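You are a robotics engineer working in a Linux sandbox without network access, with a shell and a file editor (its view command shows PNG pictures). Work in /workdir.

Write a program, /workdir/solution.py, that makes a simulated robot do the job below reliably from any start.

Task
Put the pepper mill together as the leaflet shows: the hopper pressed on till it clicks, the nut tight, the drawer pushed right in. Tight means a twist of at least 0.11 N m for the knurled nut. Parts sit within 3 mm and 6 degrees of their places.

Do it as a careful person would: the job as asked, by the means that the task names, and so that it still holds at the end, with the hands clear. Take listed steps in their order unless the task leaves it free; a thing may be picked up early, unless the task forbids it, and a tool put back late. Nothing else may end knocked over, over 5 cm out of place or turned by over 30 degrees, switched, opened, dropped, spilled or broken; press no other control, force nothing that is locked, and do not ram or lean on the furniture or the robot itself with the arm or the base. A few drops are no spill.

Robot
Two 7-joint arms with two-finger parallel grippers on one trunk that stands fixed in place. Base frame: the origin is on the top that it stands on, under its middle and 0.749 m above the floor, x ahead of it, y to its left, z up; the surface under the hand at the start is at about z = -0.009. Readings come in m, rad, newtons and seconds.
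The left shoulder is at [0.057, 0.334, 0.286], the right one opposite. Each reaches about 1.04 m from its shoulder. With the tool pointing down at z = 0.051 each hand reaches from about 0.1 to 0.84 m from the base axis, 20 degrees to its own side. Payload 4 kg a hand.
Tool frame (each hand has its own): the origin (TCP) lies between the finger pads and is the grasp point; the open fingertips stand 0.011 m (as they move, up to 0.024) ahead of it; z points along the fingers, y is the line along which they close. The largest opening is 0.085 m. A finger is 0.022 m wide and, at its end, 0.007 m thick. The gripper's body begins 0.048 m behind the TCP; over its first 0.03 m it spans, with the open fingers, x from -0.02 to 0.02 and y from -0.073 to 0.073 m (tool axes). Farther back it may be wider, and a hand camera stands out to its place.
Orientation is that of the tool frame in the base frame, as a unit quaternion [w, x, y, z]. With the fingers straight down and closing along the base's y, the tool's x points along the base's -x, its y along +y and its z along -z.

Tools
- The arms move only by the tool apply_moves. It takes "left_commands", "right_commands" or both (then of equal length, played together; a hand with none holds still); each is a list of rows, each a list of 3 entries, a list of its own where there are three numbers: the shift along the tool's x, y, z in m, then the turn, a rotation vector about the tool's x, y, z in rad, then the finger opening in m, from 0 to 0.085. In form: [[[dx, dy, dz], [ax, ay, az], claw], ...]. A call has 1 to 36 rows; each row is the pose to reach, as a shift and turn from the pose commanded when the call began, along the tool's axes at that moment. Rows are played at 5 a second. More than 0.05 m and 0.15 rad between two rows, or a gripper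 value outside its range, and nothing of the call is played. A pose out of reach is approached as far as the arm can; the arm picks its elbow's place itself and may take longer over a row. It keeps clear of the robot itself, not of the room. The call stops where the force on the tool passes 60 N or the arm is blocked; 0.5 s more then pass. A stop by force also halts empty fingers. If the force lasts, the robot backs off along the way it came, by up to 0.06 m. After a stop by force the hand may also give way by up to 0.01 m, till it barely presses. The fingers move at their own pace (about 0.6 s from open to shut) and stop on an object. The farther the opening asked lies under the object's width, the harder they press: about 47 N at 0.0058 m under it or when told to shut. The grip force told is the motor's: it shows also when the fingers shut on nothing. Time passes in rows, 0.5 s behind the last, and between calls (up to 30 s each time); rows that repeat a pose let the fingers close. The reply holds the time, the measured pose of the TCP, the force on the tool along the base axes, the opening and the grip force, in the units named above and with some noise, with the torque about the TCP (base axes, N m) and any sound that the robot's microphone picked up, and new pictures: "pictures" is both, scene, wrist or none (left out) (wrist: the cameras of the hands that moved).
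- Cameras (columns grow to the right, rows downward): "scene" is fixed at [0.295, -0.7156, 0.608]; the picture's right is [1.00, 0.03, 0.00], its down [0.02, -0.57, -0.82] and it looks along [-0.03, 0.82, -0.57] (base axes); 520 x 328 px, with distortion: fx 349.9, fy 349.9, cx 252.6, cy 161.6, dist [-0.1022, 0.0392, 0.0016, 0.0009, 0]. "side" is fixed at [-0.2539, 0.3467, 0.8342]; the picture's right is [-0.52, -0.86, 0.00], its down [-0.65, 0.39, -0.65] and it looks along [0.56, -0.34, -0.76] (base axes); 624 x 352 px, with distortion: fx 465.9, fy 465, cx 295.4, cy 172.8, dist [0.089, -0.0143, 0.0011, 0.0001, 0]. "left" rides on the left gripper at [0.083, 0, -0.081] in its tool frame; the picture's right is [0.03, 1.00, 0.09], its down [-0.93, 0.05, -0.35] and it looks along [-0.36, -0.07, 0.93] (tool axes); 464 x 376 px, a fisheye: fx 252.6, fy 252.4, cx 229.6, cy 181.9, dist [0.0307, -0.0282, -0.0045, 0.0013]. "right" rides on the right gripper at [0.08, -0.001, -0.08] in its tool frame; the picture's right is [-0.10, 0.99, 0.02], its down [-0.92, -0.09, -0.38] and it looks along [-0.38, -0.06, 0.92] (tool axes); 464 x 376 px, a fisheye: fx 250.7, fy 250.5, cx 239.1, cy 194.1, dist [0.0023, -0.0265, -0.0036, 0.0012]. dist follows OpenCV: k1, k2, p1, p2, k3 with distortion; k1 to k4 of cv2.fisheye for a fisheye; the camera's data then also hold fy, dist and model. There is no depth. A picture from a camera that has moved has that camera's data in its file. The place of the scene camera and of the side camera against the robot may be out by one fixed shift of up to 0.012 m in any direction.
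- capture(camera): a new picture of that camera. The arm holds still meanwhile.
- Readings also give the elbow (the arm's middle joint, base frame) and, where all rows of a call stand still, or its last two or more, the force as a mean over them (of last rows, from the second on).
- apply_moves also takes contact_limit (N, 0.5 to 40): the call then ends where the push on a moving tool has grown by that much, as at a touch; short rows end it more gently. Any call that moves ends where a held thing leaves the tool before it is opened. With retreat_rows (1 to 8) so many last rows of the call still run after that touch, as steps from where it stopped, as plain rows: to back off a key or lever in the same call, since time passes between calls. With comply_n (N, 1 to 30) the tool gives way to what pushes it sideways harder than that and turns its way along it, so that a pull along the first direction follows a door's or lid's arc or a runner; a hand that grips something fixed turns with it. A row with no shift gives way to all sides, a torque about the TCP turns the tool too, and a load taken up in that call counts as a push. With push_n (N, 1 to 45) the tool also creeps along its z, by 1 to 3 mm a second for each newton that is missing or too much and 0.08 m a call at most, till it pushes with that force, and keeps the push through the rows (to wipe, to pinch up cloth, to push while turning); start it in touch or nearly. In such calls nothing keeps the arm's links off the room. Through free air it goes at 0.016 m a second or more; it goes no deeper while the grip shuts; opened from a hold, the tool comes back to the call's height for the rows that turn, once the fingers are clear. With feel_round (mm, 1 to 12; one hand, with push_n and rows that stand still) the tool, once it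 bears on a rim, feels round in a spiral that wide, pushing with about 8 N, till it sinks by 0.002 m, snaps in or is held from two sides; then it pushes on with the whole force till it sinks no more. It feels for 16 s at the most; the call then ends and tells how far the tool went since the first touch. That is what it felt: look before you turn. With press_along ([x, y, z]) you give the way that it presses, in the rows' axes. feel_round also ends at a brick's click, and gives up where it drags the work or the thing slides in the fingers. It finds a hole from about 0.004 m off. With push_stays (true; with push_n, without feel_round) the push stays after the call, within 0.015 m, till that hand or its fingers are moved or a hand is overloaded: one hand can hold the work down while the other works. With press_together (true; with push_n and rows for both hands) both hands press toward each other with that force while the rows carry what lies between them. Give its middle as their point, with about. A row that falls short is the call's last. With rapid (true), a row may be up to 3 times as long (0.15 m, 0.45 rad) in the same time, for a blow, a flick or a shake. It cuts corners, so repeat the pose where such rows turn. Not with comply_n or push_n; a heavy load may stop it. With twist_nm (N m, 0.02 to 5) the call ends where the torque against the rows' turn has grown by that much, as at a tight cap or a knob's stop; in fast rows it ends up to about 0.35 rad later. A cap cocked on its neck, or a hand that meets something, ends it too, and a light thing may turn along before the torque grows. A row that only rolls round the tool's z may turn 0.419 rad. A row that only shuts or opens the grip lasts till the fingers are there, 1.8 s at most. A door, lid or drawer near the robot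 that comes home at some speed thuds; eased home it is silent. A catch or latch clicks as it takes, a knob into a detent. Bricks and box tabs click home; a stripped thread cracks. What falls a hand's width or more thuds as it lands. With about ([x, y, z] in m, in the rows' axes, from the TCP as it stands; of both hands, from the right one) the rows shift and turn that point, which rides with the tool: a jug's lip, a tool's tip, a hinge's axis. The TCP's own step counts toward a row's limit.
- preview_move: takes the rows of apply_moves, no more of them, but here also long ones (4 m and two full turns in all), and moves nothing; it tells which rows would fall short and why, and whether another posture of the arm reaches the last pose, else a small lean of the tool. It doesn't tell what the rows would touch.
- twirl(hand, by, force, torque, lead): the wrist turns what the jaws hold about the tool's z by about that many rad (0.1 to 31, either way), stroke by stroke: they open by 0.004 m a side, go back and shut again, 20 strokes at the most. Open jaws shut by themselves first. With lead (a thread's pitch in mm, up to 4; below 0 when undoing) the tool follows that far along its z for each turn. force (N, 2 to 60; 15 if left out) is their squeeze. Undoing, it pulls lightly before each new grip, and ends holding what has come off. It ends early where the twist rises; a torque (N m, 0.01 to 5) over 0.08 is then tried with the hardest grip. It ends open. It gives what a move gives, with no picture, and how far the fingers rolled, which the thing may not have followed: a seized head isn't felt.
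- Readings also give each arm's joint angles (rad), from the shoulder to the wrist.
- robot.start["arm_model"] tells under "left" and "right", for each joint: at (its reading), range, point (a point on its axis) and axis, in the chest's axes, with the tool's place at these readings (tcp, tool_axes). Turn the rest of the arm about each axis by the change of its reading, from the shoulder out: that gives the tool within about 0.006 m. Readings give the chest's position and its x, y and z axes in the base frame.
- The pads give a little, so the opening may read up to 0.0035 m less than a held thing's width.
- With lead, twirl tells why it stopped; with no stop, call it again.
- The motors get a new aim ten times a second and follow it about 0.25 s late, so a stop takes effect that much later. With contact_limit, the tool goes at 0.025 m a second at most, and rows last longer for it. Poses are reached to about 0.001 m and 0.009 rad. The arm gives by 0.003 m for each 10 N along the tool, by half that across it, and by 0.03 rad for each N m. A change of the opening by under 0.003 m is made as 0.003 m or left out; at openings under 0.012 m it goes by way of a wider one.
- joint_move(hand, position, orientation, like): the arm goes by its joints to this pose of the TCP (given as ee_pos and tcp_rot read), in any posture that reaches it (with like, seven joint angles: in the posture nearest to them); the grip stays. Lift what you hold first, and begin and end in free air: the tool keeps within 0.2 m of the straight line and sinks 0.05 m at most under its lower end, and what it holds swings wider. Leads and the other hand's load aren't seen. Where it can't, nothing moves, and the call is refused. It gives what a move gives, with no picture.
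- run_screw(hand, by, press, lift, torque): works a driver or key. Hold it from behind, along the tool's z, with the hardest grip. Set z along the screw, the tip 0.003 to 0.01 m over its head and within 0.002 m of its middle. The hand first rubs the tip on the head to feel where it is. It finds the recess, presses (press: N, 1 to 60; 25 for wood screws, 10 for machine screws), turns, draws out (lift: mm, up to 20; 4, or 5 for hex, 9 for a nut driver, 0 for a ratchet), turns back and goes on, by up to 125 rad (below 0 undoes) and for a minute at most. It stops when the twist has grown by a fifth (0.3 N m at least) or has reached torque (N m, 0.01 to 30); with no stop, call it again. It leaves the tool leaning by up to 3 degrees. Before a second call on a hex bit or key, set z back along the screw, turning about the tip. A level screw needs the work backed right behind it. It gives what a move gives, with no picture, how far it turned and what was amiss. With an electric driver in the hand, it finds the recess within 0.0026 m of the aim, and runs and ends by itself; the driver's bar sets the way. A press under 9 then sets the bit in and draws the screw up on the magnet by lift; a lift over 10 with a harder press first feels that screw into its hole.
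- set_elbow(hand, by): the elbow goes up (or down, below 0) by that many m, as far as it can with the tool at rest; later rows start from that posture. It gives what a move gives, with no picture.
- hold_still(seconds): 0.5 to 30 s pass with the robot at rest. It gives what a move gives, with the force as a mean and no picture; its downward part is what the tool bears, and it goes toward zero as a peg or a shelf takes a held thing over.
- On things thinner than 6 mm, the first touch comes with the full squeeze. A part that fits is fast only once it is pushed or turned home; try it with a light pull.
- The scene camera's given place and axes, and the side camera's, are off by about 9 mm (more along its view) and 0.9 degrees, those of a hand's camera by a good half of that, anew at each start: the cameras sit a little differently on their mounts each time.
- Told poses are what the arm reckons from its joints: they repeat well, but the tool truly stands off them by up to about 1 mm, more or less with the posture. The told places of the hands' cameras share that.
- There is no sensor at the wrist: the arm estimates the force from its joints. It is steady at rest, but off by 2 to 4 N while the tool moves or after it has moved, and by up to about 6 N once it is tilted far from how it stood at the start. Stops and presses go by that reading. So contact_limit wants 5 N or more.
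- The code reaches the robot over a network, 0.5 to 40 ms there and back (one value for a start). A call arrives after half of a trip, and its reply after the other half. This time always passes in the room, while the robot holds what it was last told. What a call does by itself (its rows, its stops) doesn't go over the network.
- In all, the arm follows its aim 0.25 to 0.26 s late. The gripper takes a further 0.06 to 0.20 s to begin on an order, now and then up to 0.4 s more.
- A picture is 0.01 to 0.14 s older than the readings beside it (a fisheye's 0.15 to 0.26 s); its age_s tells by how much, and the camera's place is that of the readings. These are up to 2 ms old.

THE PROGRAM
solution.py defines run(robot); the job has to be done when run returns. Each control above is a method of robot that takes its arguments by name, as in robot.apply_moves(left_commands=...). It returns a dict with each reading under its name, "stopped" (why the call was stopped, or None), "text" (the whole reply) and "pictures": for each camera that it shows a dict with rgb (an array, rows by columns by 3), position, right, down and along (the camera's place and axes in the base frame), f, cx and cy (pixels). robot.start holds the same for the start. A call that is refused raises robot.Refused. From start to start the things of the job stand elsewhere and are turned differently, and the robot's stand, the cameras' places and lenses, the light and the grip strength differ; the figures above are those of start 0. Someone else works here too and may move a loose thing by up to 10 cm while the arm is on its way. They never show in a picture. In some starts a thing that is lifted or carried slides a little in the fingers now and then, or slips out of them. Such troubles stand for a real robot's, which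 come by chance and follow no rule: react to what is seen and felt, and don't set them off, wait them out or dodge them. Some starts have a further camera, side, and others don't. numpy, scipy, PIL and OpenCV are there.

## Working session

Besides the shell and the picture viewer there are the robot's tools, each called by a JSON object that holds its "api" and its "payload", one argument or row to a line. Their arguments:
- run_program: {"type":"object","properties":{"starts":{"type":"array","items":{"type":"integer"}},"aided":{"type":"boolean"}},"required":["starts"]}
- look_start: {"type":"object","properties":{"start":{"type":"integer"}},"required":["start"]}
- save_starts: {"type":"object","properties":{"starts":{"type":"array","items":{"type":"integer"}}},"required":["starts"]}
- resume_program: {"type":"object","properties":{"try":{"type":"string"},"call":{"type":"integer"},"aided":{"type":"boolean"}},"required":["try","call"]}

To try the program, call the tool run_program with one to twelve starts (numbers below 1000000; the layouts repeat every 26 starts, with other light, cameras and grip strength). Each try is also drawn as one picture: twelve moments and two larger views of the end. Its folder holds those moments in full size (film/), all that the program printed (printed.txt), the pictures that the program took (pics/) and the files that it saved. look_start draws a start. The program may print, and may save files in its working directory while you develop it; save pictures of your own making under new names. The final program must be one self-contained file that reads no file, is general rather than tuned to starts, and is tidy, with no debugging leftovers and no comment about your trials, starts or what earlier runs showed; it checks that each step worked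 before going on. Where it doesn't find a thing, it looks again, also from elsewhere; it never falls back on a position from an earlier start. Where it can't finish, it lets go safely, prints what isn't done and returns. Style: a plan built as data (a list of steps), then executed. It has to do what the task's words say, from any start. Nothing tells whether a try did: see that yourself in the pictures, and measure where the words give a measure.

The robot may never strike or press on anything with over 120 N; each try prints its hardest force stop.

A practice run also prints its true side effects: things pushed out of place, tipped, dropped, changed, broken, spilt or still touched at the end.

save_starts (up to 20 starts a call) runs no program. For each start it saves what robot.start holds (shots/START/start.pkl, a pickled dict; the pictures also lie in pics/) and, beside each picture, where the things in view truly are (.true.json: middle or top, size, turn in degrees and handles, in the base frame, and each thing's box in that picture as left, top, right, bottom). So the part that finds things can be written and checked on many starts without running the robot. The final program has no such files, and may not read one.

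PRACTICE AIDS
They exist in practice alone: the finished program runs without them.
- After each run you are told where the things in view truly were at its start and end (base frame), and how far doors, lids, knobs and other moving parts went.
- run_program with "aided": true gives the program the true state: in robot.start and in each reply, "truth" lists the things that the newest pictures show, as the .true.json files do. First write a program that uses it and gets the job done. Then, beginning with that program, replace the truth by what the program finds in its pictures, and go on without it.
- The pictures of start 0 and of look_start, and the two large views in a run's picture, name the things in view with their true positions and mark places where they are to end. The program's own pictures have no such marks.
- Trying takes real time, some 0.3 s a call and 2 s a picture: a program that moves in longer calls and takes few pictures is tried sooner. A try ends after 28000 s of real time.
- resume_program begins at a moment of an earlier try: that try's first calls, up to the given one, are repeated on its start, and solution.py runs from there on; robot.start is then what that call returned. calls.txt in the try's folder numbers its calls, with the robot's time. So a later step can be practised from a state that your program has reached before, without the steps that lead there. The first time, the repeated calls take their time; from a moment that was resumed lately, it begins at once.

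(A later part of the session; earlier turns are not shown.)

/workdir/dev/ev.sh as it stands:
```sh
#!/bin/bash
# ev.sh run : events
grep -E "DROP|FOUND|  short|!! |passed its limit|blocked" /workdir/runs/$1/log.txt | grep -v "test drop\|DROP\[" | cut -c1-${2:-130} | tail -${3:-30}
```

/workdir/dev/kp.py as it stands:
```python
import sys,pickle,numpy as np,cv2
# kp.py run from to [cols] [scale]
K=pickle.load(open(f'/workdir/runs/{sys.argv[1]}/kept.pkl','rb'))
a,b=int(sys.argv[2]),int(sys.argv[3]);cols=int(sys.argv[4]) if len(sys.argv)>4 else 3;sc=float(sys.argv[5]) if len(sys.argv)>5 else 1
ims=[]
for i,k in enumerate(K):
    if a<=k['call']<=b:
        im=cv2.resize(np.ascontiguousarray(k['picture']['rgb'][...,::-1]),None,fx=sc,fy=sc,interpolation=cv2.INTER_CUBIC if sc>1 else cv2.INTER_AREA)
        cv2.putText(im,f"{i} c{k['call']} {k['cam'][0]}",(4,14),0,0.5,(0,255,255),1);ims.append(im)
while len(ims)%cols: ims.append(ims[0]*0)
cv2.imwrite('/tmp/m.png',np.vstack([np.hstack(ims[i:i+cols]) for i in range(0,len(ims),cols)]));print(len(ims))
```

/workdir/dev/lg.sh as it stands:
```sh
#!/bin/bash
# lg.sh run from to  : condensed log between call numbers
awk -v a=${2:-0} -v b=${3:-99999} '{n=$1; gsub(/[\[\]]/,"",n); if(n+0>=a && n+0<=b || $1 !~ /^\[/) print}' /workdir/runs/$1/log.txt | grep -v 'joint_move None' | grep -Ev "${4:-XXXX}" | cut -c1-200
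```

```bash
cd /workdir && sed -n 1,330p dev/src/70_steps.py
```

```text
# ---------------------------------------------------------------------------- the steps

DRAWER_OUT, DRAWER_LET_GO, DRAWER_HOME = 88, 34, 5.5  # its middle's distance from the mill's axis, mm
THREADING = [(77, -4, 0.15), (68, -4, 0.15), (68, 3, 0.15), (66, 3, 0.0), (56, 0, 0.0),
             (DRAWER_LET_GO, 0, 0.0)]  # the drawer's way in: that distance, the shift aside and the turn
THREAD, SQUARE = 12.5, 7.5  # their lengths on the spindle, mm
NUT_TIGHT = 133.5  # the tight nut's foot over the mill's, mm
SEARCH = np.vstack([np.zeros(3), 0.0008 * level(around(6)), 0.0016 * level(around(8))])


class Assembler(Handler):
    """The steps of the job. Each checks its own result and raises a Setback if that is amiss."""

    def survey(self):
        scene, views = self.scene, []
        for arm in self.rig.arms:
            arm.nudge(max(0.01, SAFE_HEIGHT - arm.tool[2, 3]) * UP)
        for arm, (x, y, heading) in itertools.product(self.rig.arms, STATIONS):
            with contextlib.suppress(Setback):
                axes = hand_axes(heading * arm.side, 0.18, heading * arm.side)
                self.go(arm, pose((x, y * arm.side, SAFE_HEIGHT), axes))
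                views.append(self.look(arm))
        scene.study(views)
        for frame in list(scene.places.values()):
            if tones_at(views, place_of(frame))[1] < 1.3:
                views = views + self.tour(lambda arm: self.opposite_viewpoints(arm, place_of(frame), HIGH))
        if views is not scene.overview:
            scene.study(views)

    def find_parts(self):
        for form in ON_THE_TABLE:
            self.locate(form.part)
        self.scene.clutter = Clutter(self.scene.overview, self.scene.table, self.scene.solids())

    def feel_table(self):
        scene = self.scene
        spots, costs = self.free_spots(0.02)
        costs = [costs + self.upright_strain(arm, spots, 0.03) + 2 * length(spots - place_of(scene.places[CASE]))
                 for arm in self.rig.arms]
        side, index = np.unravel_index(np.argmin(costs), np.shape(costs))
        arm, spot = self.rig.arms[side], spots[index]
        tools = pose(spot + fingertips(0) * UP, hand_axes(around(12)))
        tool = tools[self.strain(arm, tools, 0).argmin()]
        self.go(arm, shifted(tool, 0.1 * UP))
        if tones_at([self.look(arm)], spot + disc(0, 0, 5, 15, 25))[0][:, BARE].mean() < 0.8:
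            self.barred[arm] += list(tools)
            raise Setback("something lies where the table was to be felt")
        arm.fingers(0)
        arm.line(shifted(tool, 0.035 * UP), 0.02)
        arm.creep(shifted(tool, -0.025 * UP), 0.003)
        if not self.rig.reply["stopped"] or arm.tool[2, 3] > tool[2, 3] + 0.02:
            raise Setback("the table was not felt where it was seen")
        note("table", scene.table, arm.tool[2, 3] - fingertips(0))  # DEBUG
        scene.set_table(arm.tool[2, 3] - fingertips(0))
        arm.nudge(0.1 * UP, 0.02)

    def sight_mill(self, views):
        """Measures the case in fresh views."""
        scene, before = self.scene, self.scene.places[CASE]
        merit = scene.track(CASE, views[-1:]) if views else 0
        shift = length(place_of(scene.places[CASE] - before))
        doubtful = not merit or merit < 0.3 and shift > 0.004
        if doubtful:
            scene.lost[CASE] = before
            self.find(CASE)
        if doubtful or shift > 0.012:
            raise Setback("the case was not where it had been seen")
        scene.places[CASE] = scene.pinpoint(CASE, scene.places[CASE], views, learn=len(views) > 1)[0]
        check(self, CASE)  # DEBUG
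        return views

    def find_front(self):
        """Looks at the four faces of the case; tells whether it is clear which has the drawer's opening."""
        scene = self.scene
        top, faces = place_of(scene.in_mill(z=80)), yaw_of(scene.places[CASE]) + around(4)
        views = self.sight_mill(self.tour(lambda arm: [
            min((self.viewpoint(arm, top + 0.07 * level(face + turn), face + turn) for turn in (0, 0.4, -0.4)),
                key=FIRST) for face in faces]))
        shades = [scene.lintel_shade(scene.in_mill(turn=turn), views) for turn in around(4)]
        note("shades", shades)  # DEBUG
        fronts = [turn for turn, shade in zip(around(4), shades) if (shade or 0) > 0.25]
        fronts = fronts or [turn for turn, shade in zip(around(4), shades) if shade is None]
        if len(fronts) == 1:
            scene.places[CASE] = scene.in_mill(turn=fronts[0])
            scene.mounted = {kind: spun(pose(), -fronts[0]) @ seat for kind, seat in scene.mounted.items()}
        check(self, CASE)  # DEBUG
        return len(fronts) == 1

    def post_poses(self, worker, spot, but=()):
        """Poses in which the other hand's shut fingers stand in the way of the crank, and their strain."""
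        size, helper = self.scene.size, self.rig.other(worker)
        toward, lean, roll = (grid.ravel() for grid in np.meshgrid(around(24), (1.2, 1.35, 1.5), around(4)))
        tools = pose(spot + (141 * UP - 47 * level(toward)) * MM * size, hand_axes(toward + roll, lean, toward))
        tools = tools @ pose(-fingertips(0) * UP)
        over = pose(spot + 0.16 * size * UP, hand_axes(bearing(spot - worker.shoulder)))
        sweep = worker.solids(over, 0.08) + [rod(place_of(over) + 0.068 * UP, place_of(over) + 0.2 * UP, 0.105)]
        strain = np.maximum(self.strain(helper, tools, 0, (*but, CASE), sweep),
                            self.strain(helper, shifted(tools, 0.06 * UP), 0, (*but, CASE)))
        return tools, strain + 0.3 * np.abs(np.sin(roll))

    def lane_strain(self, frames, but):
        """For poses of the case, the strain of sliding the drawer in."""
        size, grip = self.scene.size, DRAWER.grips[0]
        stations = np.outer((DRAWER_OUT, DRAWER_HOME + 20, DRAWER_OUT + 35), (MM * size, 0, 0))
        lane = frames[:, None] @ pose(stations + 0.01 * UP)
        holds = np.array([grip.holds(size, -lean)[0] for lean in (0.3, 0.45, 0.6)])
        strain = np.array([self.strain(arm, lane[:, :, None] @ holds, 0.075, but) for arm in self.rig.arms])
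        strain = (strain[:, :, :2].max(2) + strain[:, :, 2].clip(None, 3)).min((0, 2))
        solids = self.scene.solids(*but) + [self.scene.clutter]
        gap = clearance(solids, self.scene.points_of(DRAWER, lane[:, 0]), 0)
        return strain + 8 * (1 - ramp(gap, 0, 0.02))

    def work_places(self):
        """Poses of the case at which the job can be done, with their costs and workers; its own is first."""
        scene, arms, spindle = self.scene, self.rig.arms, self.locate(SPINDLE)
        here, gone = scene.places[CASE], (CASE, RING, HOPPER, LID, CRANK, NUT)
        spots, costs = self.free_spots(0.066 * scene.size, [CASE])
        costs = np.r_[-1.5, costs + 3 * length(spots - place_of(here))]
        spots = np.vstack([place_of(here), spots])
        from_spindle = length(spots - place_of(scene.places[spindle])) + 0.04 * (spindle is STAND)
        costs += 2 * ramp(spots[:, 0], 0.25, 0.1) + 20 * ramp(from_spindle, 0.14, 0.11)
        upright = np.array([sum(self.upright_strain(arm, spots, z, gone) for z in (0.06, 0.11, 0.21))
                            for arm in arms])
        holds = np.vstack([spindle.grips[0].holds(scene.size, lean) for lean in (0, 0.3, -0.3)])
        taking = [[self.strain(arm, scene.places[spindle] @ holds, 0.026, [spindle, CASE]).min()] for arm in arms]
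        costs += 0.5 * (upright + taking).min(0).clip(None, 18) + 0.05 * upright.max(0)
        options = []
        for index in [0, *1 + np.argsort((costs + upright.min(0))[1:])[:60]]:
            both = [upright[side, index] + self.post_poses(arm, spots[index], gone)[1].min()
                    for side, arm in enumerate(arms)]
            frames = pose(spots[index], about(2, yaw_of(here) + around(16 if index else 1)))
            total = costs[index] + min(both) + self.lane_strain(frames, (*gone, DRAWER))
            options += [(frame, cost, arms[np.argmin(both)]) for frame, cost in zip(frames, total)]
            BREAK[tuple(spots[index][:2])] = np.array([costs[index], upright[np.argmin(both), index], min(both) - upright[np.argmin(both), index], total.min() - costs[index] - min(both)])  # DEBUG
        return options[:1] + sorted(options[1:], key=SECOND)[:150]

    def stand_case(self):
        """Sees to it that the case stands where both hands can work on it."""
        if self.locate(CASE) is not CASE:
            self.turn_up(self.locate(CASE))
            raise Setback("the case had fallen over")
        for moves in range(3):
            front_known = self.find_front()
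            options = self.work_places()
            note("places", [(o[0][:2, 3], round(float(yaw_of(o[0])), 2), round(o[1], 2), o[2].name) for o in options[:2]])  # DEBUG
            _, cost, self.worker = options[0]
            frames, costs, _ = map(np.array, zip(*options[1:]))
            if front_known and cost < costs.min() + moves:
                return
            if self.fetch(CASE, lambda: (frames[:, None], costs - costs.min())):
                self.put_down(self.held.goal)
            elif front_known and cost < OUT / 2:
                return
        raise Setback("there is no place to work on the case")

    def pick_for_mill(self, kind, route):
        """Picks a part up so that it can follow a route in the mill; if need be, by way of a handier place."""
        for _ in range(6):
            form = self.locate(kind)
            leans = LEANS if form in (STAND, SPINDLE, DRAWER) else STEEP_LEANS if kind is SPINDLE else [0.0]
            if form is not kind and kind is not SPINDLE:
                self.turn_up(form)
            elif self.fetch_or_shift(form, lambda: (route(), 0.0), leans):
                return
        raise Setback(f"there is no way to take the {kind.name} to the mill")

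    def way_down(self, kind):
        """For each of many turns, a part's poses over the mill and in its seat."""
        heights = (100 if kind is SPINDLE else 160, kind.seat + 12)
        return np.stack([self.scene.in_mill(z=z, turn=around(24)) for z in heights], 1)

    def look_past_load(self):
        view = self.look(self.held.arm)
        self.sight_load(view)
        return view.without(self.scene.points_of(self.held.kind, self.held.frame))

    def hover(self):
        """Brings the held part over the mill and returns its turn.

        The case is measured from two sides; one is enough for the lid, whose hole is wide.
        """
        hold, arm, turns, views = self.held, self.held.arm, around(24), []
        tools = self.way_down(hold.kind) @ hold.tool
        strain = self.strain(arm, tools, arm.width + 0.012, [CASE]).max(1)
        sweep = ndimage.maximum_filter1d(strain, 9 if hold.kind is CRANK else 1, mode="wrap")
        last = (sweep + 0.5 * np.roll(strain, 12).clip(None, 3)).argmin()
        first = (strain + 1.5 * np.cos(turns - turns[last])).argmin()
        note("hover", round(sweep[last], 2), round(strain[first], 2), first, last)  # DEBUG
        if strain[last] > OUT / 2:
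            raise Setback(f"the {arm.name} hand cannot reach the mill")
        for index in [last] if hold.kind is LID else dict.fromkeys((first, last)):
            self.go(arm, self.way_down(hold.kind)[index, 0] @ hold.tool)
            views.append(self.look_past_load())
        self.sight_mill(views)
        return turns[last]

    def lower_into_seat(self, tries):
        """Lowers the held part at one (shift, turn) after another till it sinks to its seat."""
        scene, hold, arm, kind = self.scene, self.held, self.held.arm, self.held.kind

        def tool(height):
            return shifted(scene.in_mill(z=height, turn=turn) @ hold.tool, shift)

        def proud():
            return (arm.tool - tool(kind.seat))[2, 3] / MM

        leeway, shoulders = kind.leeway, []
        for count, (shift, turn) in enumerate(tries):
            arm.line(tool(kind.entry + 14), 0.012)
            if not arm.is_at(tool(kind.entry + 14), 0.006, 0.05):
                raise Setback(f"the {arm.name} hand did not get over the mill")
            for gap in (9, 6, 4, 3, kind.seat - 6 - kind.entry):
                if arm.creep(tool(kind.entry + gap), 0.005 if gap > 0 else 0.002):
                    break
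            note("lower", kind.name, shift * 1000, round(turn, 2), round(proud(), 1), (arm.tool - tool(0))[:2, 3] * 1000, arm.reading("contact_force"))  # DEBUG
            if kind is not CRANK and proud() > leeway and (proud() < leeway + 8 or count % 4 == 1):
                self.sight_load(self.look(arm))
            if proud() < leeway:
                return turn
            if kind is CRANK:
                shoulders.append(proud() - THREAD * (proud() > SQUARE + THREAD / 2))
                leeway = np.percentile(shoulders, 75) - SQUARE + kind.leeway
            arm.nudge((tool(kind.entry + 12) - arm.tool)[2, 3] * UP, 0.008)
        raise Setback(f"the {kind.name} did not go into its seat")

    def mount(self, kind):
        """Puts a part on the mill's axis."""
        scene = self.scene
        if not self.held:
            if kind is SPINDLE and self.work_places()[0][1] > 12:
                self.stand_case()
            self.pick_for_mill(kind, lambda: self.way_down(kind)[::2])
            self.held.tries = 9 if kind is SPINDLE else 1
        arm, turn = self.held.arm, self.hover()
        self.rig.heard = ""
        if kind is CRANK:
            turn = self.lower_into_seat((np.zeros(3), turn + 0.1 * step) for step in range(-9, 10))
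        else:
            self.lower_into_seat((shift, turn) for shift in SEARCH)
        self.let_go()
        scene.mounted[kind] = spun(pose(kind.seat * MM * scene.size * UP), turn)
        arm.nudge((scene.in_mill(z=205) - arm.tool)[2, 3] * UP, 0.015)

    def over_mill(self, height, opening):
        """The worker's upright poses with the fingertips at a height over the mill's foot, and their strain."""
        tools = pose(place_of(self.scene.in_mill(z=height)) + fingertips(opening) * UP, hand_axes(around(12)))
        return tools, self.strain(self.worker, tools, opening, [CASE])

    def sight_from_above(self):
        tools, strain = self.over_mill(204, WIDE_OPEN)
        first = (strain[:6] + strain[6:]).argmin()
        viewpoints = [(strain[index], tools[index]) for index in (first, first + 6)]
        return self.sight_mill(self.tour(lambda arm: viewpoints, [self.worker]))

    def touch_from_above(self, height, opening):
        """Sets the worker's fingertips on the mill; returns how far above this height they touch, in mm."""
        arm = self.worker
        tools, strain = self.over_mill(height, opening)
        tool = tools[(strain + 0.1 * np.abs(arm.solve(tools)[0][:, 6] - arm.posture[6])).argmin()]
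        self.go(arm, shifted(tool, 0.045 * UP))
        arm.fingers(opening)
        arm.home_in(shifted(tool, 0.01 * UP))
        arm.creep(shifted(tool, -0.008 * UP), 0.001, 6)
        note("touch", height, (arm.tool - tool)[2, 3] / MM, self.rig.reply["stopped"], arm.reading("contact_force"))  # DEBUG
        return (arm.tool - tool)[2, 3] / MM

    def press_hopper(self):
        """Presses on the hopper's rim with both fingertips, ever harder, till it clicks."""
        def clicked():
            return "snap" in self.rig.heard or "click" in self.rig.heard

        if clicked():
            return
        self.sight_from_above()
        self.touch_from_above(LID.seat, 0.0538 * self.scene.size - 0.007)
        for force in (15, 25, 35, 45):
            if not clicked():
                self.worker.rest(12, push_n=force)
                note("press", force, self.rig.heard, self.worker.tool[2, 3] * 1000, self.worker.width * 1000)  # DEBUG
        self.worker.nudge(0.07 * UP, 0.015)
        if not clicked():
            raise Setback("the hopper did not click")

    def sight_crank(self):
        """Measures the case and the way that the crank points."""
        scene, views, found = self.scene, self.sight_from_above(), []
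        knob = CRANK.patches[0][0] * scene.size
        for turn, droop in itertools.product(around(24), (0.05, 0.2)):
            guess = scene.in_mill(z=CRANK.seat + 1, turn=turn) @ pose(axes=about(1, droop))
            if min(tones_at([view], carry(guess, knob))[0][:, BARE].mean() for view in views) < 0.5:
                frame, support = scene.fit(CRANK.shape, guess, views, 0.008, free=(3, 4, 5))
                found.append((frame, support * tones_at(views, carry(frame, knob))[0][:, WARM].mean()))
        frame, merit = max(found, key=SECOND, default=(None, 0))
        note("crank", sorted(round(s, 2) for _, s in found)[::-1][:6], found and np.degrees([yaw_of(frame), tilt_of(frame)]))  # DEBUG
        if merit < 0.12:
            raise Setback("the crank is not seen on the mill")
        scene.mounted[CRANK] = np.linalg.inv(scene.places[CASE]) @ frame
        return frame

    def round_nut(self, tool):
        """Sets the worker's open fingers round the nut."""
        self.go(self.worker, shifted(tool, 0.035 * UP), alone=False)
        self.worker.fingers(0.034)
        self.worker.home_in(tool)
        if not self.worker.is_at(tool, 0.003, 0.04):
            raise Setback("the fingers did not get down to the nut")

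    def screw_down(self):
        """Turns the nut till the torque has been reached twice over."""
        scene, arm = self.scene, self.worker
        height, tight = NUT.seat + 2.5, 0
        for _ in range(8):
            middle = place_of(scene.in_mill(z=height)) + fingertips(0.0215) * UP
            self.round_nut(pose(middle, hand_axes(bearing(middle - arm.shoulder))))
            start = arm.tool
            stop = str(self.rig.call("twirl", hand=arm.name, by=12, force=20, torque=0.22, lead=1.0)["stopped"])
            note("twirl", stop, self.rig.reply.get("fingers rolled"), (arm.tool - start)[:3, 3] * 1000, arm.tool[:2, 2], self.rig.heard)  # DEBUG
            height = max(height + (arm.tool - start)[2, 3] / MM, NUT_TIGHT + 2)
            tight = tight + 1 if "torque" in stop else 0
            arm.fingers(0.034)
            arm.nudge(0.05 * UP, 0.015)
            if tight == 2 or "nothing" in stop:
                return tight == 2
            scene.track(CASE, [self.look(arm)])
        return False

    def tighten_nut(self):
        """Screws the nut down while the other hand keeps the crank from turning along."""
```

```bash
cd /workdir && sed -n 331,570p dev/src/70_steps.py; sed -n 286,294p dev/src/60_hands.py
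```

```text
        scene, arm, helper = self.scene, self.worker, self.rig.other(self.worker)
        if NUT not in scene.mounted:
            self.mount(NUT)
        crank = self.sight_crank()
        posts, strain = self.post_poses(arm, place_of(scene.places[CASE]))
        ahead = (yaw_of(crank) - bearing(-posts[:, :3, 2])) % (2 * np.pi)
        strain += 0.05 * ahead + 4 * (np.abs(wrap(ahead)) < 0.6)
        note("post", strain.min(), posts[strain.argmin()][:3, 2:].T.round(2).tolist(), helper.solve(posts[strain.argmin()]))  # DEBUG
        if strain.min() > OUT / 2:
            raise Setback("no hand can hold the crank")
        if abs(wrap(ahead[strain.argmin()])) < 0.6:
            self.turn_spindle(1.5 - wrap(ahead[strain.argmin()]))
        post = posts[strain.argmin()]
        helper.fingers(0)
        self.go(helper, shifted(post, 0.05 * UP))
        self.barred[helper].append(post)
        try:
            helper.home_in(post)
            tight = self.screw_down()
        finally:
            self.park(arm)
            helper.nudge(0.006 * level(bearing(post[:3, 2]) + np.pi / 2) - 0.01 * post[:3, 2], 0.006)
            helper.nudge(0.05 * UP, 0.015)
        proud = self.touch_from_above(NUT_TIGHT + 18, 0)
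        arm.nudge(0.05 * UP, 0.015)
        if proud < -4 and not tight:
            scene.lost[NUT] = scene.places[CASE] @ scene.mounted.pop(NUT)
        if proud > 3 or not tight:
            raise Setback("the nut did not come down tight")

    def turn_spindle(self, turn):
        """Turns the crank by way of the nut, and leaves it in the middle of its play on the square."""
        arm, play = self.worker, np.copysign(0.087, turn)
        turns = np.r_[np.linspace(0, turn + play, int(abs(turn + play) / 0.13) + 2), [turn + play] * 3, turn]
        runs = spun(self.over_mill(NUT_TIGHT + 4, 0.0215)[0][:, None], -turns)
        wraps_round = np.ptp(arm.solve(runs)[0][..., 6], axis=1) > 4
        run = runs[(self.strain(arm, runs, 0.034, [CASE]).max(1) + OUT * wraps_round).argmin()]
        self.park(self.rig.other(arm))
        self.round_nut(run[0])
        arm.fingers(0.0215 * self.scene.size - 0.007)
        arm.follow(run[1:])
        arm.fingers(0.034)
        arm.nudge(0.05 * UP, 0.015)
        self.scene.mounted[CRANK] = spun(pose(), turn) @ self.scene.mounted[CRANK]

    def point_crank(self):
        """Turns the crank till it points as on the leaflet."""
        if NUT not in self.scene.mounted:
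            raise Setback("there is no nut to turn the crank by")
        for count in range(5):
            turn = wrap(-yaw_of(self.sight_crank()) + yaw_of(self.scene.places[CASE]) + np.pi / 2)
            if count and abs(turn) < 0.04:
                return
            self.turn_spindle(turn)
        raise Setback("the crank does not point as on the leaflet")

    def sight_front(self):
        """Measures the case from the front."""
        target, front = place_of(self.scene.in_mill(100, 70)), yaw_of(self.scene.places[CASE])
        return self.sight_mill(self.tour(lambda arm: sorted(
            (self.viewpoint(arm, target, front + turn) for turn in (0, 0.5, -0.5, 1.0, -1.0)), key=FIRST)[:2]))

    def sight_drawer(self):
        """Notes where the drawer is in the case, if it is; returns how far it stands out, in mm."""
        scene, views = self.scene, self.sight_front()
        lane = carry(scene.places[CASE], np.mgrid[49:104:5, -20:21:40, 0:1].T[0] * MM * scene.size)
        covered = 5 * np.cumprod(tones_at(views, lane)[0][..., WARM].min(0) > 0.5).sum()
        found = [scene.fit(DRAWER_FRONT, scene.in_mill(DRAWER_HOME + covered + x, DRAWER.seat), views, 0.004,
                           blockers=scene.solids_of(CASE)[2:3]) for x in (0, 4, 8, 12)]
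        frame, support = max(found, key=SECOND)
        seat = np.linalg.inv(scene.places[CASE]) @ frame
        note("drawer", covered, [round(s, 2) for _, s in found], place_of(seat) * 1000 / scene.size, scene.lintel_shade(scene.places[CASE], views))  # DEBUG
        if covered:
            inside = covered < 50 and (DRAWER in scene.mounted or support > 0.2 and abs(seat[1, 3]) < 0.004)
        else:
            inside = (scene.lintel_shade(scene.places[CASE], views) or 0) < 0.2 or support > 0.33
        if inside:
            scene.forget(DRAWER)
            scene.mounted[DRAWER] = seat
        elif DRAWER in scene.mounted:
            scene.lost[DRAWER] = scene.places[CASE] @ scene.mounted.pop(DRAWER)
            raise Setback("the drawer is not seen in the case")
        return seat[0, 3] / MM - DRAWER_HOME * scene.size

    def check_case(self):
        """Makes sure, looking past the held part, that the case stands where it did."""
        scene = self.scene
        frame, support = scene.fit(MILL.shape, scene.places[CASE], [self.look_past_load()], 0.003,
                                   blockers=scene.solids_of(CASE)[3:])
        note("still there", support, place_of(frame - scene.places[CASE]) * 1000)  # DEBUG
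        if support < 0.15 or length(place_of(frame - scene.places[CASE])) > 0.005:
            raise Setback("the case has moved")

    def drawer_tool(self, x, z, y=0.0, turn=0.0):
        """The tool's pose with the held drawer in its lane (in mm), turned about a rear corner."""
        corner = pose(np.array([-35, 28.4, 0]) * MM * self.scene.size)
        frame = self.scene.in_mill(x, DRAWER.seat + z) @ pose((0, y * MM, 0))
        return spun(frame @ corner, turn) @ np.linalg.inv(corner) @ self.held.tool

    def thread_drawer(self):
        """Sets the held drawer's rear on the sill and works it in, one corner first."""
        arm, tool = self.held.arm, self.drawer_tool
        arm.home_in(tool(78, 7, *THREADING[0][1:]))
        arm.creep(tool(78, -3, *THREADING[0][1:]), 0.001, 6)
        floor = (arm.tool - tool(78, 0))[2, 3] / MM + 0.8
        note("floor", floor, self.rig.reply["stopped"] is not None)  # DEBUG
        for x, y, turn in THREADING:
            if arm.creep(tool(x, floor, y, turn), 0.003, 10):
                raise Setback("the drawer does not slide in")

    def insert_drawer(self):
        """Slides the drawer as far into the case as the fingers can follow."""
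        scene = self.scene
        if DRAWER in scene.lost:
            self.sight_drawer()
        if DRAWER in scene.mounted:
            return
        self.locate(DRAWER)
        lane_strain = functools.partial(self.lane_strain, but=(CASE, DRAWER))
        if lane_strain(scene.places[CASE][None]) > 12:
            self.shove(CASE, yaw_of(scene.places[CASE]) + around(4), lane_strain)
            self.find(CASE)
        views = self.sight_front()
        note("front", scene.lintel_shade(scene.places[CASE], views))  # DEBUG
        if (scene.lintel_shade(scene.places[CASE], views) or 1) < 0.15:
            self.find_front()
        self.pick_for_mill(DRAWER, lambda: np.array([[scene.in_mill(x, DRAWER.seat + z) for x, z in (
            (DRAWER_OUT, 110), (DRAWER_OUT, 0), (DRAWER_LET_GO, 0))]]))
        hold, arm = self.held, self.held.arm
        self.go(arm, self.drawer_tool(DRAWER_OUT, 110))
        self.check_case()
        self.go(arm, self.drawer_tool(DRAWER_OUT, 12))
        self.look_past_load()
        try:
            self.thread_drawer()
        except Setback:
            if len(arm.load):
                arm.line(self.drawer_tool(DRAWER_OUT, 1), 0.005)
            raise
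        self.let_go()
        scene.mounted[DRAWER] = np.linalg.inv(scene.places[CASE]) @ hold.frame
        arm.nudge(0.03 * scene.places[CASE][:3, 0] - 0.04 * arm.tool[:3, 2], 0.012)

    def push_drawer(self):
        """Pushes the drawer home by its knob, with shut fingers."""
        scene = self.scene
        self.insert_drawer()
        out = self.sight_drawer()
        if out < 1.5:
            return
        lean, roll = (grid.ravel() for grid in np.meshgrid((0.3, 0.45, 0.6, 0.8), around(4)))
        pushes = pose(axes=hand_axes(roll, lean, np.pi)) @ pose(-fingertips(0) * UP)
        tools = np.array([scene.in_mill(x, 25) @ pushes for x in (68, 115)])
        strain = np.array([self.strain(arm, tools, 0, [CASE], scene.solids_of(CASE)[2:3]).max(0)
                           + length(place_of(arm.tool - scene.places[CASE])) for arm in self.rig.arms])
        strain += 2 * np.abs(lean - 0.6) + 0.3 * np.abs(np.cos(roll))
        side, index = np.unravel_index(strain.argmin(), strain.shape)
        arm, push = self.rig.arms[side], pushes[index]
        arm.fingers(0)
        self.go(arm, scene.in_mill(82 + out, 25) @ push)
        if out > 31:  # so far out it sags, and its rear catches: the knob is first lifted from below
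            for x, z in ((82 + out, 10), (58 + out, 9), (54 + out, 16), (80, 16), (105, 25)):
                arm.creep(scene.in_mill(x, z) @ push, 0.003, 15)
        arm.creep(scene.in_mill(63, 25) @ push, 0.003, 15)
        note("pushed", bool(self.rig.reply["stopped"]), arm.reading("contact_force"), self.rig.heard)  # DEBUG
        arm.nudge(0.025 * scene.places[CASE][:3, 0], 0.01)
        if self.sight_drawer() > 1.5:
            raise Setback("the drawer is not right in")

    def withdraw(self):
        if self.held:
            self.held.tries = 0
        self.free_hands()
        for arm in sorted(self.rig.arms, key=lambda arm: -arm.tool[2, 3]):
            self.park(arm)


# ---------------------------------------------------------------------------- the plan

@dataclass
class Step:
    """What is to be the case afterward, the action that brings it about, and its arguments."""
    aim: str
    action: callable
    arguments: tuple = ()
    tries: int = 12
    vital: bool = True  # whether the later steps depend on it


PLAN = [
    Step("the table surveyed", Assembler.survey, tries=3),
    Step("the parts found", Assembler.find_parts, tries=4),
    Step("the table's height felt", Assembler.feel_table),
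    Step("the case in reach of both hands", Assembler.stand_case),
    Step("the spindle in the case", Assembler.mount, (SPINDLE,)),
    Step("the burr ring in the case", Assembler.mount, (RING,)),
    Step("the hopper on the case", Assembler.mount, (HOPPER,)),
    Step("the hopper clicked home", Assembler.press_hopper, tries=6, vital=False),
    Step("the lid on the hopper", Assembler.mount, (LID,)),
    Step("the crank on the spindle's square", Assembler.mount, (CRANK,)),
    Step("the crank seen on the spindle", Assembler.sight_crank, tries=2, vital=False),
    Step("the nut on the thread", Assembler.mount, (NUT,)),
    Step("the nut tight", Assembler.tighten_nut, tries=5, vital=False),
    Step("the crank pointing as on the leaflet", Assembler.point_crank, tries=3, vital=False),
    Step("the drawer in its opening", Assembler.insert_drawer),
    Step("the drawer right in", Assembler.push_drawer, tries=6),
]
FINISH = Step("the hands clear", Assembler.withdraw)


def carry_out(assembler, step):
    """Tries a step till it has worked; tells whether it has."""
    for attempt in range(step.tries):
        try:
            note("==", step.aim, assembler.rig.readings["time"], CALLS[0])  # DEBUG
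            if attempt:
                assembler.free_hands()
            step.action(assembler, *step.arguments)
            return True
        except Exception as setback:  # whatever goes wrong, the hands must still be brought clear
            print(f"{step.aim}: {setback}")
            if not isinstance(setback, Setback): note("CRASH", traceback.format_exc()); print("CRASH")  # DEBUG
            note("!!", setback)  # DEBUG
    return False


def run(robot):
    assembler, left = Assembler(robot), [*PLAN, FINISH]
    for step in PLAN:
        if carry_out(assembler, step):
            left.remove(step)
        elif step.vital:
            break
    if carry_out(assembler, FINISH):
        left.remove(FINISH)
    print("Not done: " + "; ".join(step.aim for step in left) if left else "The pepper mill is put together.")
            arm.fingers(arm.width + hold.grip.spare * MM)
            arm.line(self.above(first), 0.015)
        self.pick_up(hold)

    def pinch(self, hold):
        """Shuts the fingers on a part, which centres it between them."""
        scene, form, arm = self.scene, hold.form, hold.arm
        width, aim = hold.grip.width * MM * scene.size, scene.pose_of(form) @ hold.tool
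        if not arm.is_at(self.above(hold), 0.01, 0.2):
```

```bash
cd /workdir && dev/ev.sh 067_start99 160 40; grep -n "==" runs/067_start99/log.txt | cut -c1-100 | head -50; ls runs/067_start99 runs/067_start99/film
```

```text
[115] !! the case was not where it had been seen
[437] !! the part slipped out of the right hand
[510] !! the right hand touched something too early
[823] !! the part slipped out of the right hand
[902] !! the part slipped out of the right hand
[978] !! the part slipped out of the right hand
1:[0] == the table surveyed 0.0 0
10:[75] == the parts found 106.8 75
11:[75] == the table's height felt 106.8 75
13:[87] == the case in reach of both hands 149.8 87
18:[115] == the case in reach of both hands 188.5 115
33:[185] == the spindle in the case 288.1 185
45:[226] == the burr ring in the case 349.9 226
57:[272] == the hopper on the case 412.2 272
71:[336] == the hopper clicked home 506.8 336
77:[356] == the lid on the hopper 532.2 356
89:[404] == the crank on the spindle's square 598.4 404
100:[437] == the crank on the spindle's square 641.2 437
109:[510] == the crank on the spindle's square 761.2 510
122:[565] == the crank seen on the spindle 840.7 565
125:[577] == the nut on the thread 857.9 577
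140:[639] == the nut tight 944.9 639
154:[736] == the crank pointing as on the leaflet 1247.1 736
161:[796] == the drawer in its opening 1334.7 796
172:[823] == the drawer in its opening 1368.9 823
187:[902] == the drawer in its opening 1485.8 902
201:[978] == the drawer in its opening 1598.5 978
217:[1083] == the drawer right in 1747.6 1083
223:[1104] == the hands clear 1773.6 1104
runs/067_start99:
calls.txt
film
film.png
kept.pkl
log.txt
pics
printed.txt
solution.py
states.pkl

runs/067_start99/film:
00_0s.png
01_49s.png
02_98s.png
03_167s.png
04_262s.png
05_406s.png
06_623s.png
07_810s.png
08_998s.png
09_1188s.png
10_1461s.png
11_1784s.png
```

```bash
cd /workdir && cat dev/src/20_arm.py
```

```text
# ---------------------------------------------------------------------------- the arms

UPPER_ARM, FOREARM, WRIST_TO_TCP = 0.4208, 0.3143, 0.3095
WIDE_OPEN = 0.085
CAMERA = (0.082, 0, -0.08)
OPEN_AIR = (0.5, 0, 0.55)
PARKED = np.array([0.0, 0.0, 0.0, 0.9, 0.0, 1.2, 0.0])
TRUNK = [rod((0, 0, -0.02), (0, 0, 0.06), 0.053),
         Solid(pose((-0.026, 0, 0.09)), (0.095, 0.032, 0.032), 0.005),
         rod((-0.01, 0, 0.1), (-0.23, 0, 1.0), 0.02)]


def fingertips(opening):
    """How far the fingertips stand ahead of the TCP: the fingers swing on links."""
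    link = 0.0571
    return 0.0238 - link * (1 - np.sqrt(1 - (opening / 2 / link - 0.106) ** 2))


def hand_balls(opening):
    """Balls (x, y, z, radius) in the tool frame that cover the hand, its camera and the wrist."""
    tip, half = fingertips(opening), opening / 2
    side = [(x, half + 0.005, tip - back, 0.007) for x in (-0.005, 0.005)
            for back in (0.006, 0.018, 0.03)]
    side += [(0, half + 0.012, tip - 0.046, 0.016), (0, 0.033 + half * 0.55, tip - 0.068, 0.02),
             (0, 0.044 + half * 0.25, -0.078, 0.021), (0, 0.012, -0.087, 0.036),
             (0.056, 0.024, -0.165, 0.028)]
    middle = [(0, 0, -0.115, 0.042), (0, 0, -0.145, 0.043), (0, 0, -0.18, 0.046),
              (0, 0, -0.22, 0.048), (0, 0, -0.26, 0.052), (0, 0, -0.31, 0.06),
              (0.087, 0, -0.092, 0.022), (0.055, 0, -0.1, 0.014), (-0.044, 0, -0.105, 0.027)]
    return np.array(side + [(x, -y, z, r) for x, y, z, r in side] + middle)


def hand_axes(heading, lean=0.0, toward=0.0):
    """Fingers down and the camera on the heading's side; then the fingers lean toward a bearing."""
    tip = -np.asarray(lean)[..., None] * level(np.asarray(toward) + np.pi / 2)
    return rotation(tip) @ about(2, heading) @ np.diag([1.0, -1.0, -1.0])


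class Arm:
    """One arm: its readings, its elbow-up kinematics and its moves.

    Postures are seven angles counted about +z and +y of the upright arm; `signs` turns them into
    the robot's own joint angles.
    """

    def __init__(self, rig, name):
        self.rig, self.name = rig, name
        self.side = 1 if name == "left" else -1
        self.signs = np.array([-self.side, 1, self.side, 1, self.side, 1, self.side])
        foot = rig.model[name]["point"][0]
        self.shoulder = np.array([foot[0], foot[1], 0.0]) + rig.readings["chest position"]
        self.claw = min(self.width, WIDE_OPEN)
        self.load = np.zeros((0, 4))

    def reading(self, what):
        return np.array(self.rig.readings[f"{self.name}_{what}"])

    @property
    def tool(self):
        axes = Rotation.from_quat(np.roll(self.reading("tcp_rot"), -1)).as_matrix()
        return pose(self.reading("ee_pos"), axes)

    @property
    def width(self):
        return float(self.reading("width"))

    @property
    def posture(self):
        return self.reading("joint angles") * self.signs

    def solve(self, tools):
        """Postures for tool poses, and how far each stays from its joints' ends (below 0: out)."""
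        wrist = place_of(tools) - WRIST_TO_TCP * tools[..., :3, 2] - self.shoulder
        fold = (length(wrist) ** 2 - UPPER_ARM ** 2 - FOREARM ** 2) / (2 * UPPER_ARM * FOREARM)
        elbow = np.arccos(np.clip(fold, np.cos(2.5), np.cos(0.3)))
        swing = bearing(wrist)
        lift = (np.arctan2(length(wrist[..., :2]), wrist[..., 2])
                - np.arctan2(FOREARM * np.sin(elbow), UPPER_ARM + FOREARM * np.cos(elbow)))
        rest = about(1, -lift - elbow) @ about(2, -swing) @ tools[..., :3, :3] @ about(2, np.pi)
        twist = wrap(2 * bearing(rest[..., 2])) / 2
        rest = about(2, -twist) @ rest
        bend = np.arctan2(rest[..., 0, 2], rest[..., 2, 2])
        roll = np.arctan2(rest[..., 1, 0], rest[..., 1, 1])
        margin = np.min([(fold - np.cos(2.5)) * 2, (np.cos(0.3) - fold) * 2, 2.0 - np.abs(bend),
                         2.95 - np.abs(roll), 2.9 - np.abs(swing)], 0)
        return np.stack([swing, lift, 0 * lift, elbow, twist, bend, roll], -1), margin

    def links(self, postures):
        """The elbow, the wrist and the tool's pose in these postures."""
        axes, joints = np.eye(3), [self.shoulder]
        for pair, reach in enumerate((UPPER_ARM, FOREARM, WRIST_TO_TCP)):
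            axes = axes @ about(2, postures[..., 2 * pair]) @ about(1, postures[..., 2 * pair + 1])
            joints.append(joints[-1] + reach * axes[..., 2])
        return joints[1], joints[2], pose(joints[3], axes @ about(2, postures[..., 6] + np.pi))

    def column(self):
        """The arm's upright part, with the berth that the robot keeps round it."""
        foot = self.shoulder * (1, 1, 0)
        return [rod(foot - 0.02 * UP, self.shoulder + 0.05 * UP, 0.057),
                Solid(pose(foot), (0.052, 0.052, 0.01)),
                rod(self.shoulder - 0.06 * UP, self.shoulder + 0.06 * UP, 0.068)]

    def solids(self, tool=None, radius=0.06):
        """The arm above its column, as it stands or with the tool in another pose."""
        elbow = self.reading("elbow") if tool is None else self.links(self.solve(tool)[0])[0]
        palm, wrist = carry(self.tool if tool is None else tool, [-0.05 * UP, -WRIST_TO_TCP * UP])
        return [rod(self.shoulder, elbow, radius), rod(elbow, wrist, radius), rod(wrist, palm, 0.06)]

    def balls(self, tools, opening):
        """Centres and radii of balls that cover the hand, its load and the arm in each pose."""
        balls = np.vstack([hand_balls(opening), self.load])
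        elbow, wrist, _ = self.links(self.solve(tools)[0])
        upper_arm = np.linspace(elbow, self.shoulder, 5, axis=-2)[..., 1:3, :]
        forearm = np.linspace(elbow, wrist, 5, endpoint=False, axis=-2)
        return (np.concatenate([carry(tools, balls[:, :3]), upper_arm, forearm], -2),
                np.r_[balls[:, 3], [0.055] * 7])

    def room(self, tools, solids, opening=None):
        return clearance(solids, *self.balls(tools, self.width if opening is None else opening))

    def rows(self, shifts, turns, **options):
        rows = [[list(map(float, s)), list(map(float, t)), float(self.claw)]
                for s, t in zip(shifts, turns)]
        return self.rig.call("apply_moves", **{self.name + "_commands": rows}, **options)

    def follow(self, tools, **options):
        """Plays a run of poses; tells whether something stopped it."""
        for first in range(0, len(tools), 22):
            if self.rows(*step_between(self.tool, tools[first:first + 22]), **options)["stopped"]:
                return True
            if not self.is_at(tools[first:first + 22][-1], 0.008, 0.018):
                return first + 22 < len(tools)
        return False

    def is_at(self, tool, within, within_turn):
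        shift, turn = step_between(self.tool, tool)
        return length(shift) < within and length(turn) < within_turn

    def line(self, tool, stride=0.04, **options):
        """Goes straight to a pose. Empty fingers that spring back stop a call too; it is then repeated."""
        stopped = self.follow(straight(self.tool, tool, stride), **options)
        if "left the tool" in str(self.rig.reply["stopped"]) and not len(self.load):
            return self.follow(straight(self.tool, tool, stride), **options)
        return stopped

    def nudge(self, shift, stride=0.04, **options):
        return self.line(shifted(self.tool, shift), stride, **options)

    def creep(self, tool, stride=0.002, limit=7):
        """Goes slowly toward a pose; tells whether it touched something on the way."""
        return self.line(tool, stride, contact_limit=limit)

    def home_in(self, tool, back=UP):
        """Comes up to a pose in shorter and shorter steps, each of which takes out the last one's error."""
        for gap in (0.008, 0.004, 0.002, 0.0):
            if self.creep(shifted(tool, gap * back), 0.005, 9):
                raise Setback(f"the {self.name} hand touched something too early")

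    def rest(self, count=1, **options):
        return self.rows(np.zeros((count, 3)), np.zeros((count, 3)), **options)

    def fingers(self, opening):
        self.claw = float(np.clip(opening, 0, WIDE_OPEN))
        self.rest()

    def swing_path(self, start, end):
        """Tool poses along the even sweep of the joints between two postures."""
        for count in range(1, 200):
            tools = self.links(np.linspace(start, end, count + 1))[2]
            shift, turn = step_between(tools[:-1], tools[1:])
            if length(shift).max() < 0.04 and length(turn).max() < 0.13:
                break
        return tools[1:]

    def climb(self, tool, height, solids):
        """Where the way up from a pose ends, and the room that it lacks; it slants to pass the robot's body."""
        feet = np.array([arm.shoulder for arm in self.rig.arms] + [np.zeros(3)])
        away = unit(min((place_of(tool) - feet) * (1, 1, 0), key=length))
        wanted, options = min(self.room(tool, solids), 0.01) - 0.002, []
        for slant in (0.0, 0.35, 0.9):
            top = shifted(tool, max(0, height - tool[2, 3]) * (UP + slant * away))
            posture, margin = self.solve(top)
            top = self.links(posture)[2] if margin < 0 else top
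            lack = max(0, wanted - self.room(straight(tool, top, 0.03), solids).min())
            options.append((top, lack + 0.002 * slant * (lack > 0)))
            if not lack:
                break
        return min(options, key=SECOND)

    def route(self, goal, solids):
        """The first two legs of the lowest roomy way to a pose: up and across, to go down from there."""
        start, best = self.tool, (np.inf, None)
        for height, folded in itertools.chain(((h, False) for h in np.arange(0, 0.5, 0.04)),
                                              ((h, True) for h in (0.2, 0.3, 0.42))):
            ends, lacks = map(np.array, zip(*(self.climb(tool, height, solids) for tool in (start, goal))))
            stops = list(self.solve(ends)[0])
            if folded:
                stops[1:1] = [np.array([q[0], 0, 0, 1.5, 0, 1.6, q[6]]) for q in stops]
            across = np.concatenate([self.swing_path(a, b) for a, b in zip(stops, stops[1:])])
            across[-1] = ends[1]
            lack = max(0, 0.025 - self.room(across, solids).min()) + lacks.sum()
            if lack < best[0] - 0.002:
                best = lack, (straight(start, ends[0], 0.03), across)
            if not lack:
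                break
        if best[0] > 0.02: note("  cramped", self.name, round(best[0], 3), start[:3, 3], goal[:3, 3])  # DEBUG
        return best[1]

    def sag(self, posture):
        return length(self.links(posture)[0] - self.reading("elbow"))

    def straighten(self, tool, solids):
        """In free air: brings the arm to its elbow-up posture for this pose if it has strayed."""
        posture = self.solve(tool)[0]
        stray = np.abs(posture - self.posture)
        upright = self.sag(posture) < 0.08 and stray[2] < 0.5 and stray[4:].max() < 1.2
        if upright and self.is_at(tool, 0.015, 0.05):
            return
        if self.sag(posture) > 0.13 or stray.max() > 1: note("  stray", self.name, round(self.sag(posture), 3), stray, self.reading("elbow"))  # DEBUG
        raised = shifted(tool, np.outer(np.arange(0, 0.1, 0.02), UP))
        roomy = (self.room(raised, solids) > 0.04) & (self.solve(raised)[1] > 0)
        if roomy.argmax():
            tool = raised[roomy.argmax()]
            self.line(tool)
        quaternion = np.roll(Rotation.from_matrix(tool[:3, :3]).as_quat(), 1)
        for place in (place_of(tool), place_of(tool) + 0.08 * UP, (place_of(tool) + OPEN_AIR) / 2):
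            with contextlib.suppress(Refusal):
                self.rig.call("joint_move", hand=self.name, position=place.tolist(),
                              orientation=quaternion.tolist(), like=(posture * self.signs).tolist())
                return
            with contextlib.suppress(Refusal):
                self.rig.call("set_elbow", hand=self.name, by=0.1)
            note("  refused", self.name, round(self.sag(posture), 3), posture - self.posture)  # DEBUG
        if not self.is_at(tool, 0.03, 0.1):
            raise Setback(f"the {self.name} arm found no way")

    def travel(self, goal, solids):
        """Goes to a pose through free air."""
        rise, across = self.route(goal, solids)
        if not self.is_at(rise[-1], 0.002, 0.02) and self.follow(rise):
            raise Setback(f"the {self.name} hand was stopped on its way up")
        swing = np.ptp(self.solve(across)[0][:, 0])
        for stretch in np.array_split(across, min(len(across), int(max(len(across) / 10, swing / 0.7)) + 1)):
            self.follow(np.concatenate([straight(self.tool, stretch[0]), stretch[1:]]))
            if self.rig.reply["stopped"]:
                raise Setback(f"the {self.name} hand was stopped: {self.rig.reply['stopped']}")
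            self.straighten(stretch[-1], solids)
        if self.line(goal, 0.03) or not self.is_at(goal, 0.006, 0.04):
            note("  short", *step_between(self.tool, goal), self.reading("contact_force"), self.solve(goal))  # DEBUG
            raise Setback(f"the {self.name} hand did not get to its place")

    def park(self, solids):
        if np.abs(self.solve(self.tool)[0] - PARKED)[:4].max() > 0.2 or self.sag(PARKED) > 0.15:
            posture = PARKED.copy()
            posture[6] = np.clip(self.solve(self.tool)[0][6], -2, 2)
            self.travel(self.links(posture)[2], solids)


class Rig:
    """The robot, its newest readings and its two arms."""

    def __init__(self, robot):
        self.robot, self.reply, self.model = robot, robot.start, robot.start["arm_model"]
        self.readings = dict(robot.start)
        self.arms = [Arm(self, "left"), Arm(self, "right")]
        self.heard = ""

    def call(self, control, **arguments):
        try:
            self.reply = getattr(self.robot, control)(**arguments)
        except self.robot.Refused as refusal:
            CALLS[0] += 1  # DEBUG
            raise Refusal(f"{control} was refused: {refusal}") from refusal
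        self.readings.update(self.reply)
        self.heard += str(self.reply.get("heard", ""))
        logged(self, control)  # DEBUG
        for arm in self.arms:
            if len(arm.load) and arm.width < arm.claw + 0.002:
                arm.load = arm.load[:0]
                raise Setback(f"the part slipped out of the {arm.name} hand")
        return self.reply

    def other(self, arm):
        return self.arms[arm is self.arms[0]]

    def fixed_solids(self):
        return TRUNK + self.arms[0].column() + self.arms[1].column()
```

```bash
cd /workdir && dev/lg.sh 067_start99 404 565; python dev/kp.py 067_start99 415 530 4 0.7
```

```text
[404] == the crank on the spindle's square 598.4 404
[404] hold crank ('right', 0.0, 20.5, 0.0) 1.24
[419] track crank 2 0.27 [0.23 0.64]
[419] hold crank ('right', 0.0, 20.5, 0.0) 1.23
[423] track crank 1 0.15 [-1.18  0.29]
[429] table felt -0.7032365529628763
[434] grip crank 19.5 20.0 [-0.01  0.37  0.22]
[435] bias [-1.5  -0.79 -0.  ]
[436] hover 0.0 0.0 12 0
[437]   > apply_moves stopped in row 5 (right hand): the held thing left the tool; the commanded pose is now the measured one []  [ 0.38 -0.3   0.15] 641.2
[437] !! the part slipped out of the right hand
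[437] == the crank on the spindle's square 641.2 437
[453] search crank [[0.17, 0.04], [0.15, 0.13], [0.13, 0.04], [0.12, 0.1], [0.11, 0.07], [0.14, 0.12]]
[468] search crank [[0.52], [0.12, 0.09], [0.1, 0.06], [0.18, 0.09], [0.21, 0.04], [0.26, 0.07]]
[491] search crank [[0.25], [0.04, 0.02], [0.06, 0.0], [0.05, 0.0], [0.06, 0.0], [0.07, 0.01]]
[491] hold crank ('right', 0.0, 20.5, 0.0) 6.63
[501] track crank 2 0.24 [0.28 0.25]
[501] hold crank ('right', 0.0, 20.5, 0.0) 6.68
[508] track crank 1 0.4 [-0.98  0.59]
[510] !! the right hand touched something too early
[510] == the crank on the spindle's square 761.2 510
[510] hold crank ('right', 0.0, 20.5, 0.0) 10.67
[523] track crank 2 0.25 [-1.52 -1.17]
[523] hold crank ('right', 0.0, 20.5, 0.0) 10.21
[532] track crank 1 0.37 [2.32 0.8 ]
[538] table felt 0.35946918537602124
[543] grip crank 19.5 20.0 [-0.14  0.45  0.27]
[544] bias [-1.5  -0.66  0.01]
[545] hover 0.0 0.0 22 10
[550] load crank -0.7 0.8 0.48 0.48
[557] load crank -0.5 0.6 0.43 0.43
[557] track case 1 0.44 [-1.61  0.46]
[563] lower crank [0. 0. 0.] 1.72 1.2 [0.19 0.56] [-0.5 -0.2  2.2]
[565] == the crank seen on the spindle 840.7 565
16
```

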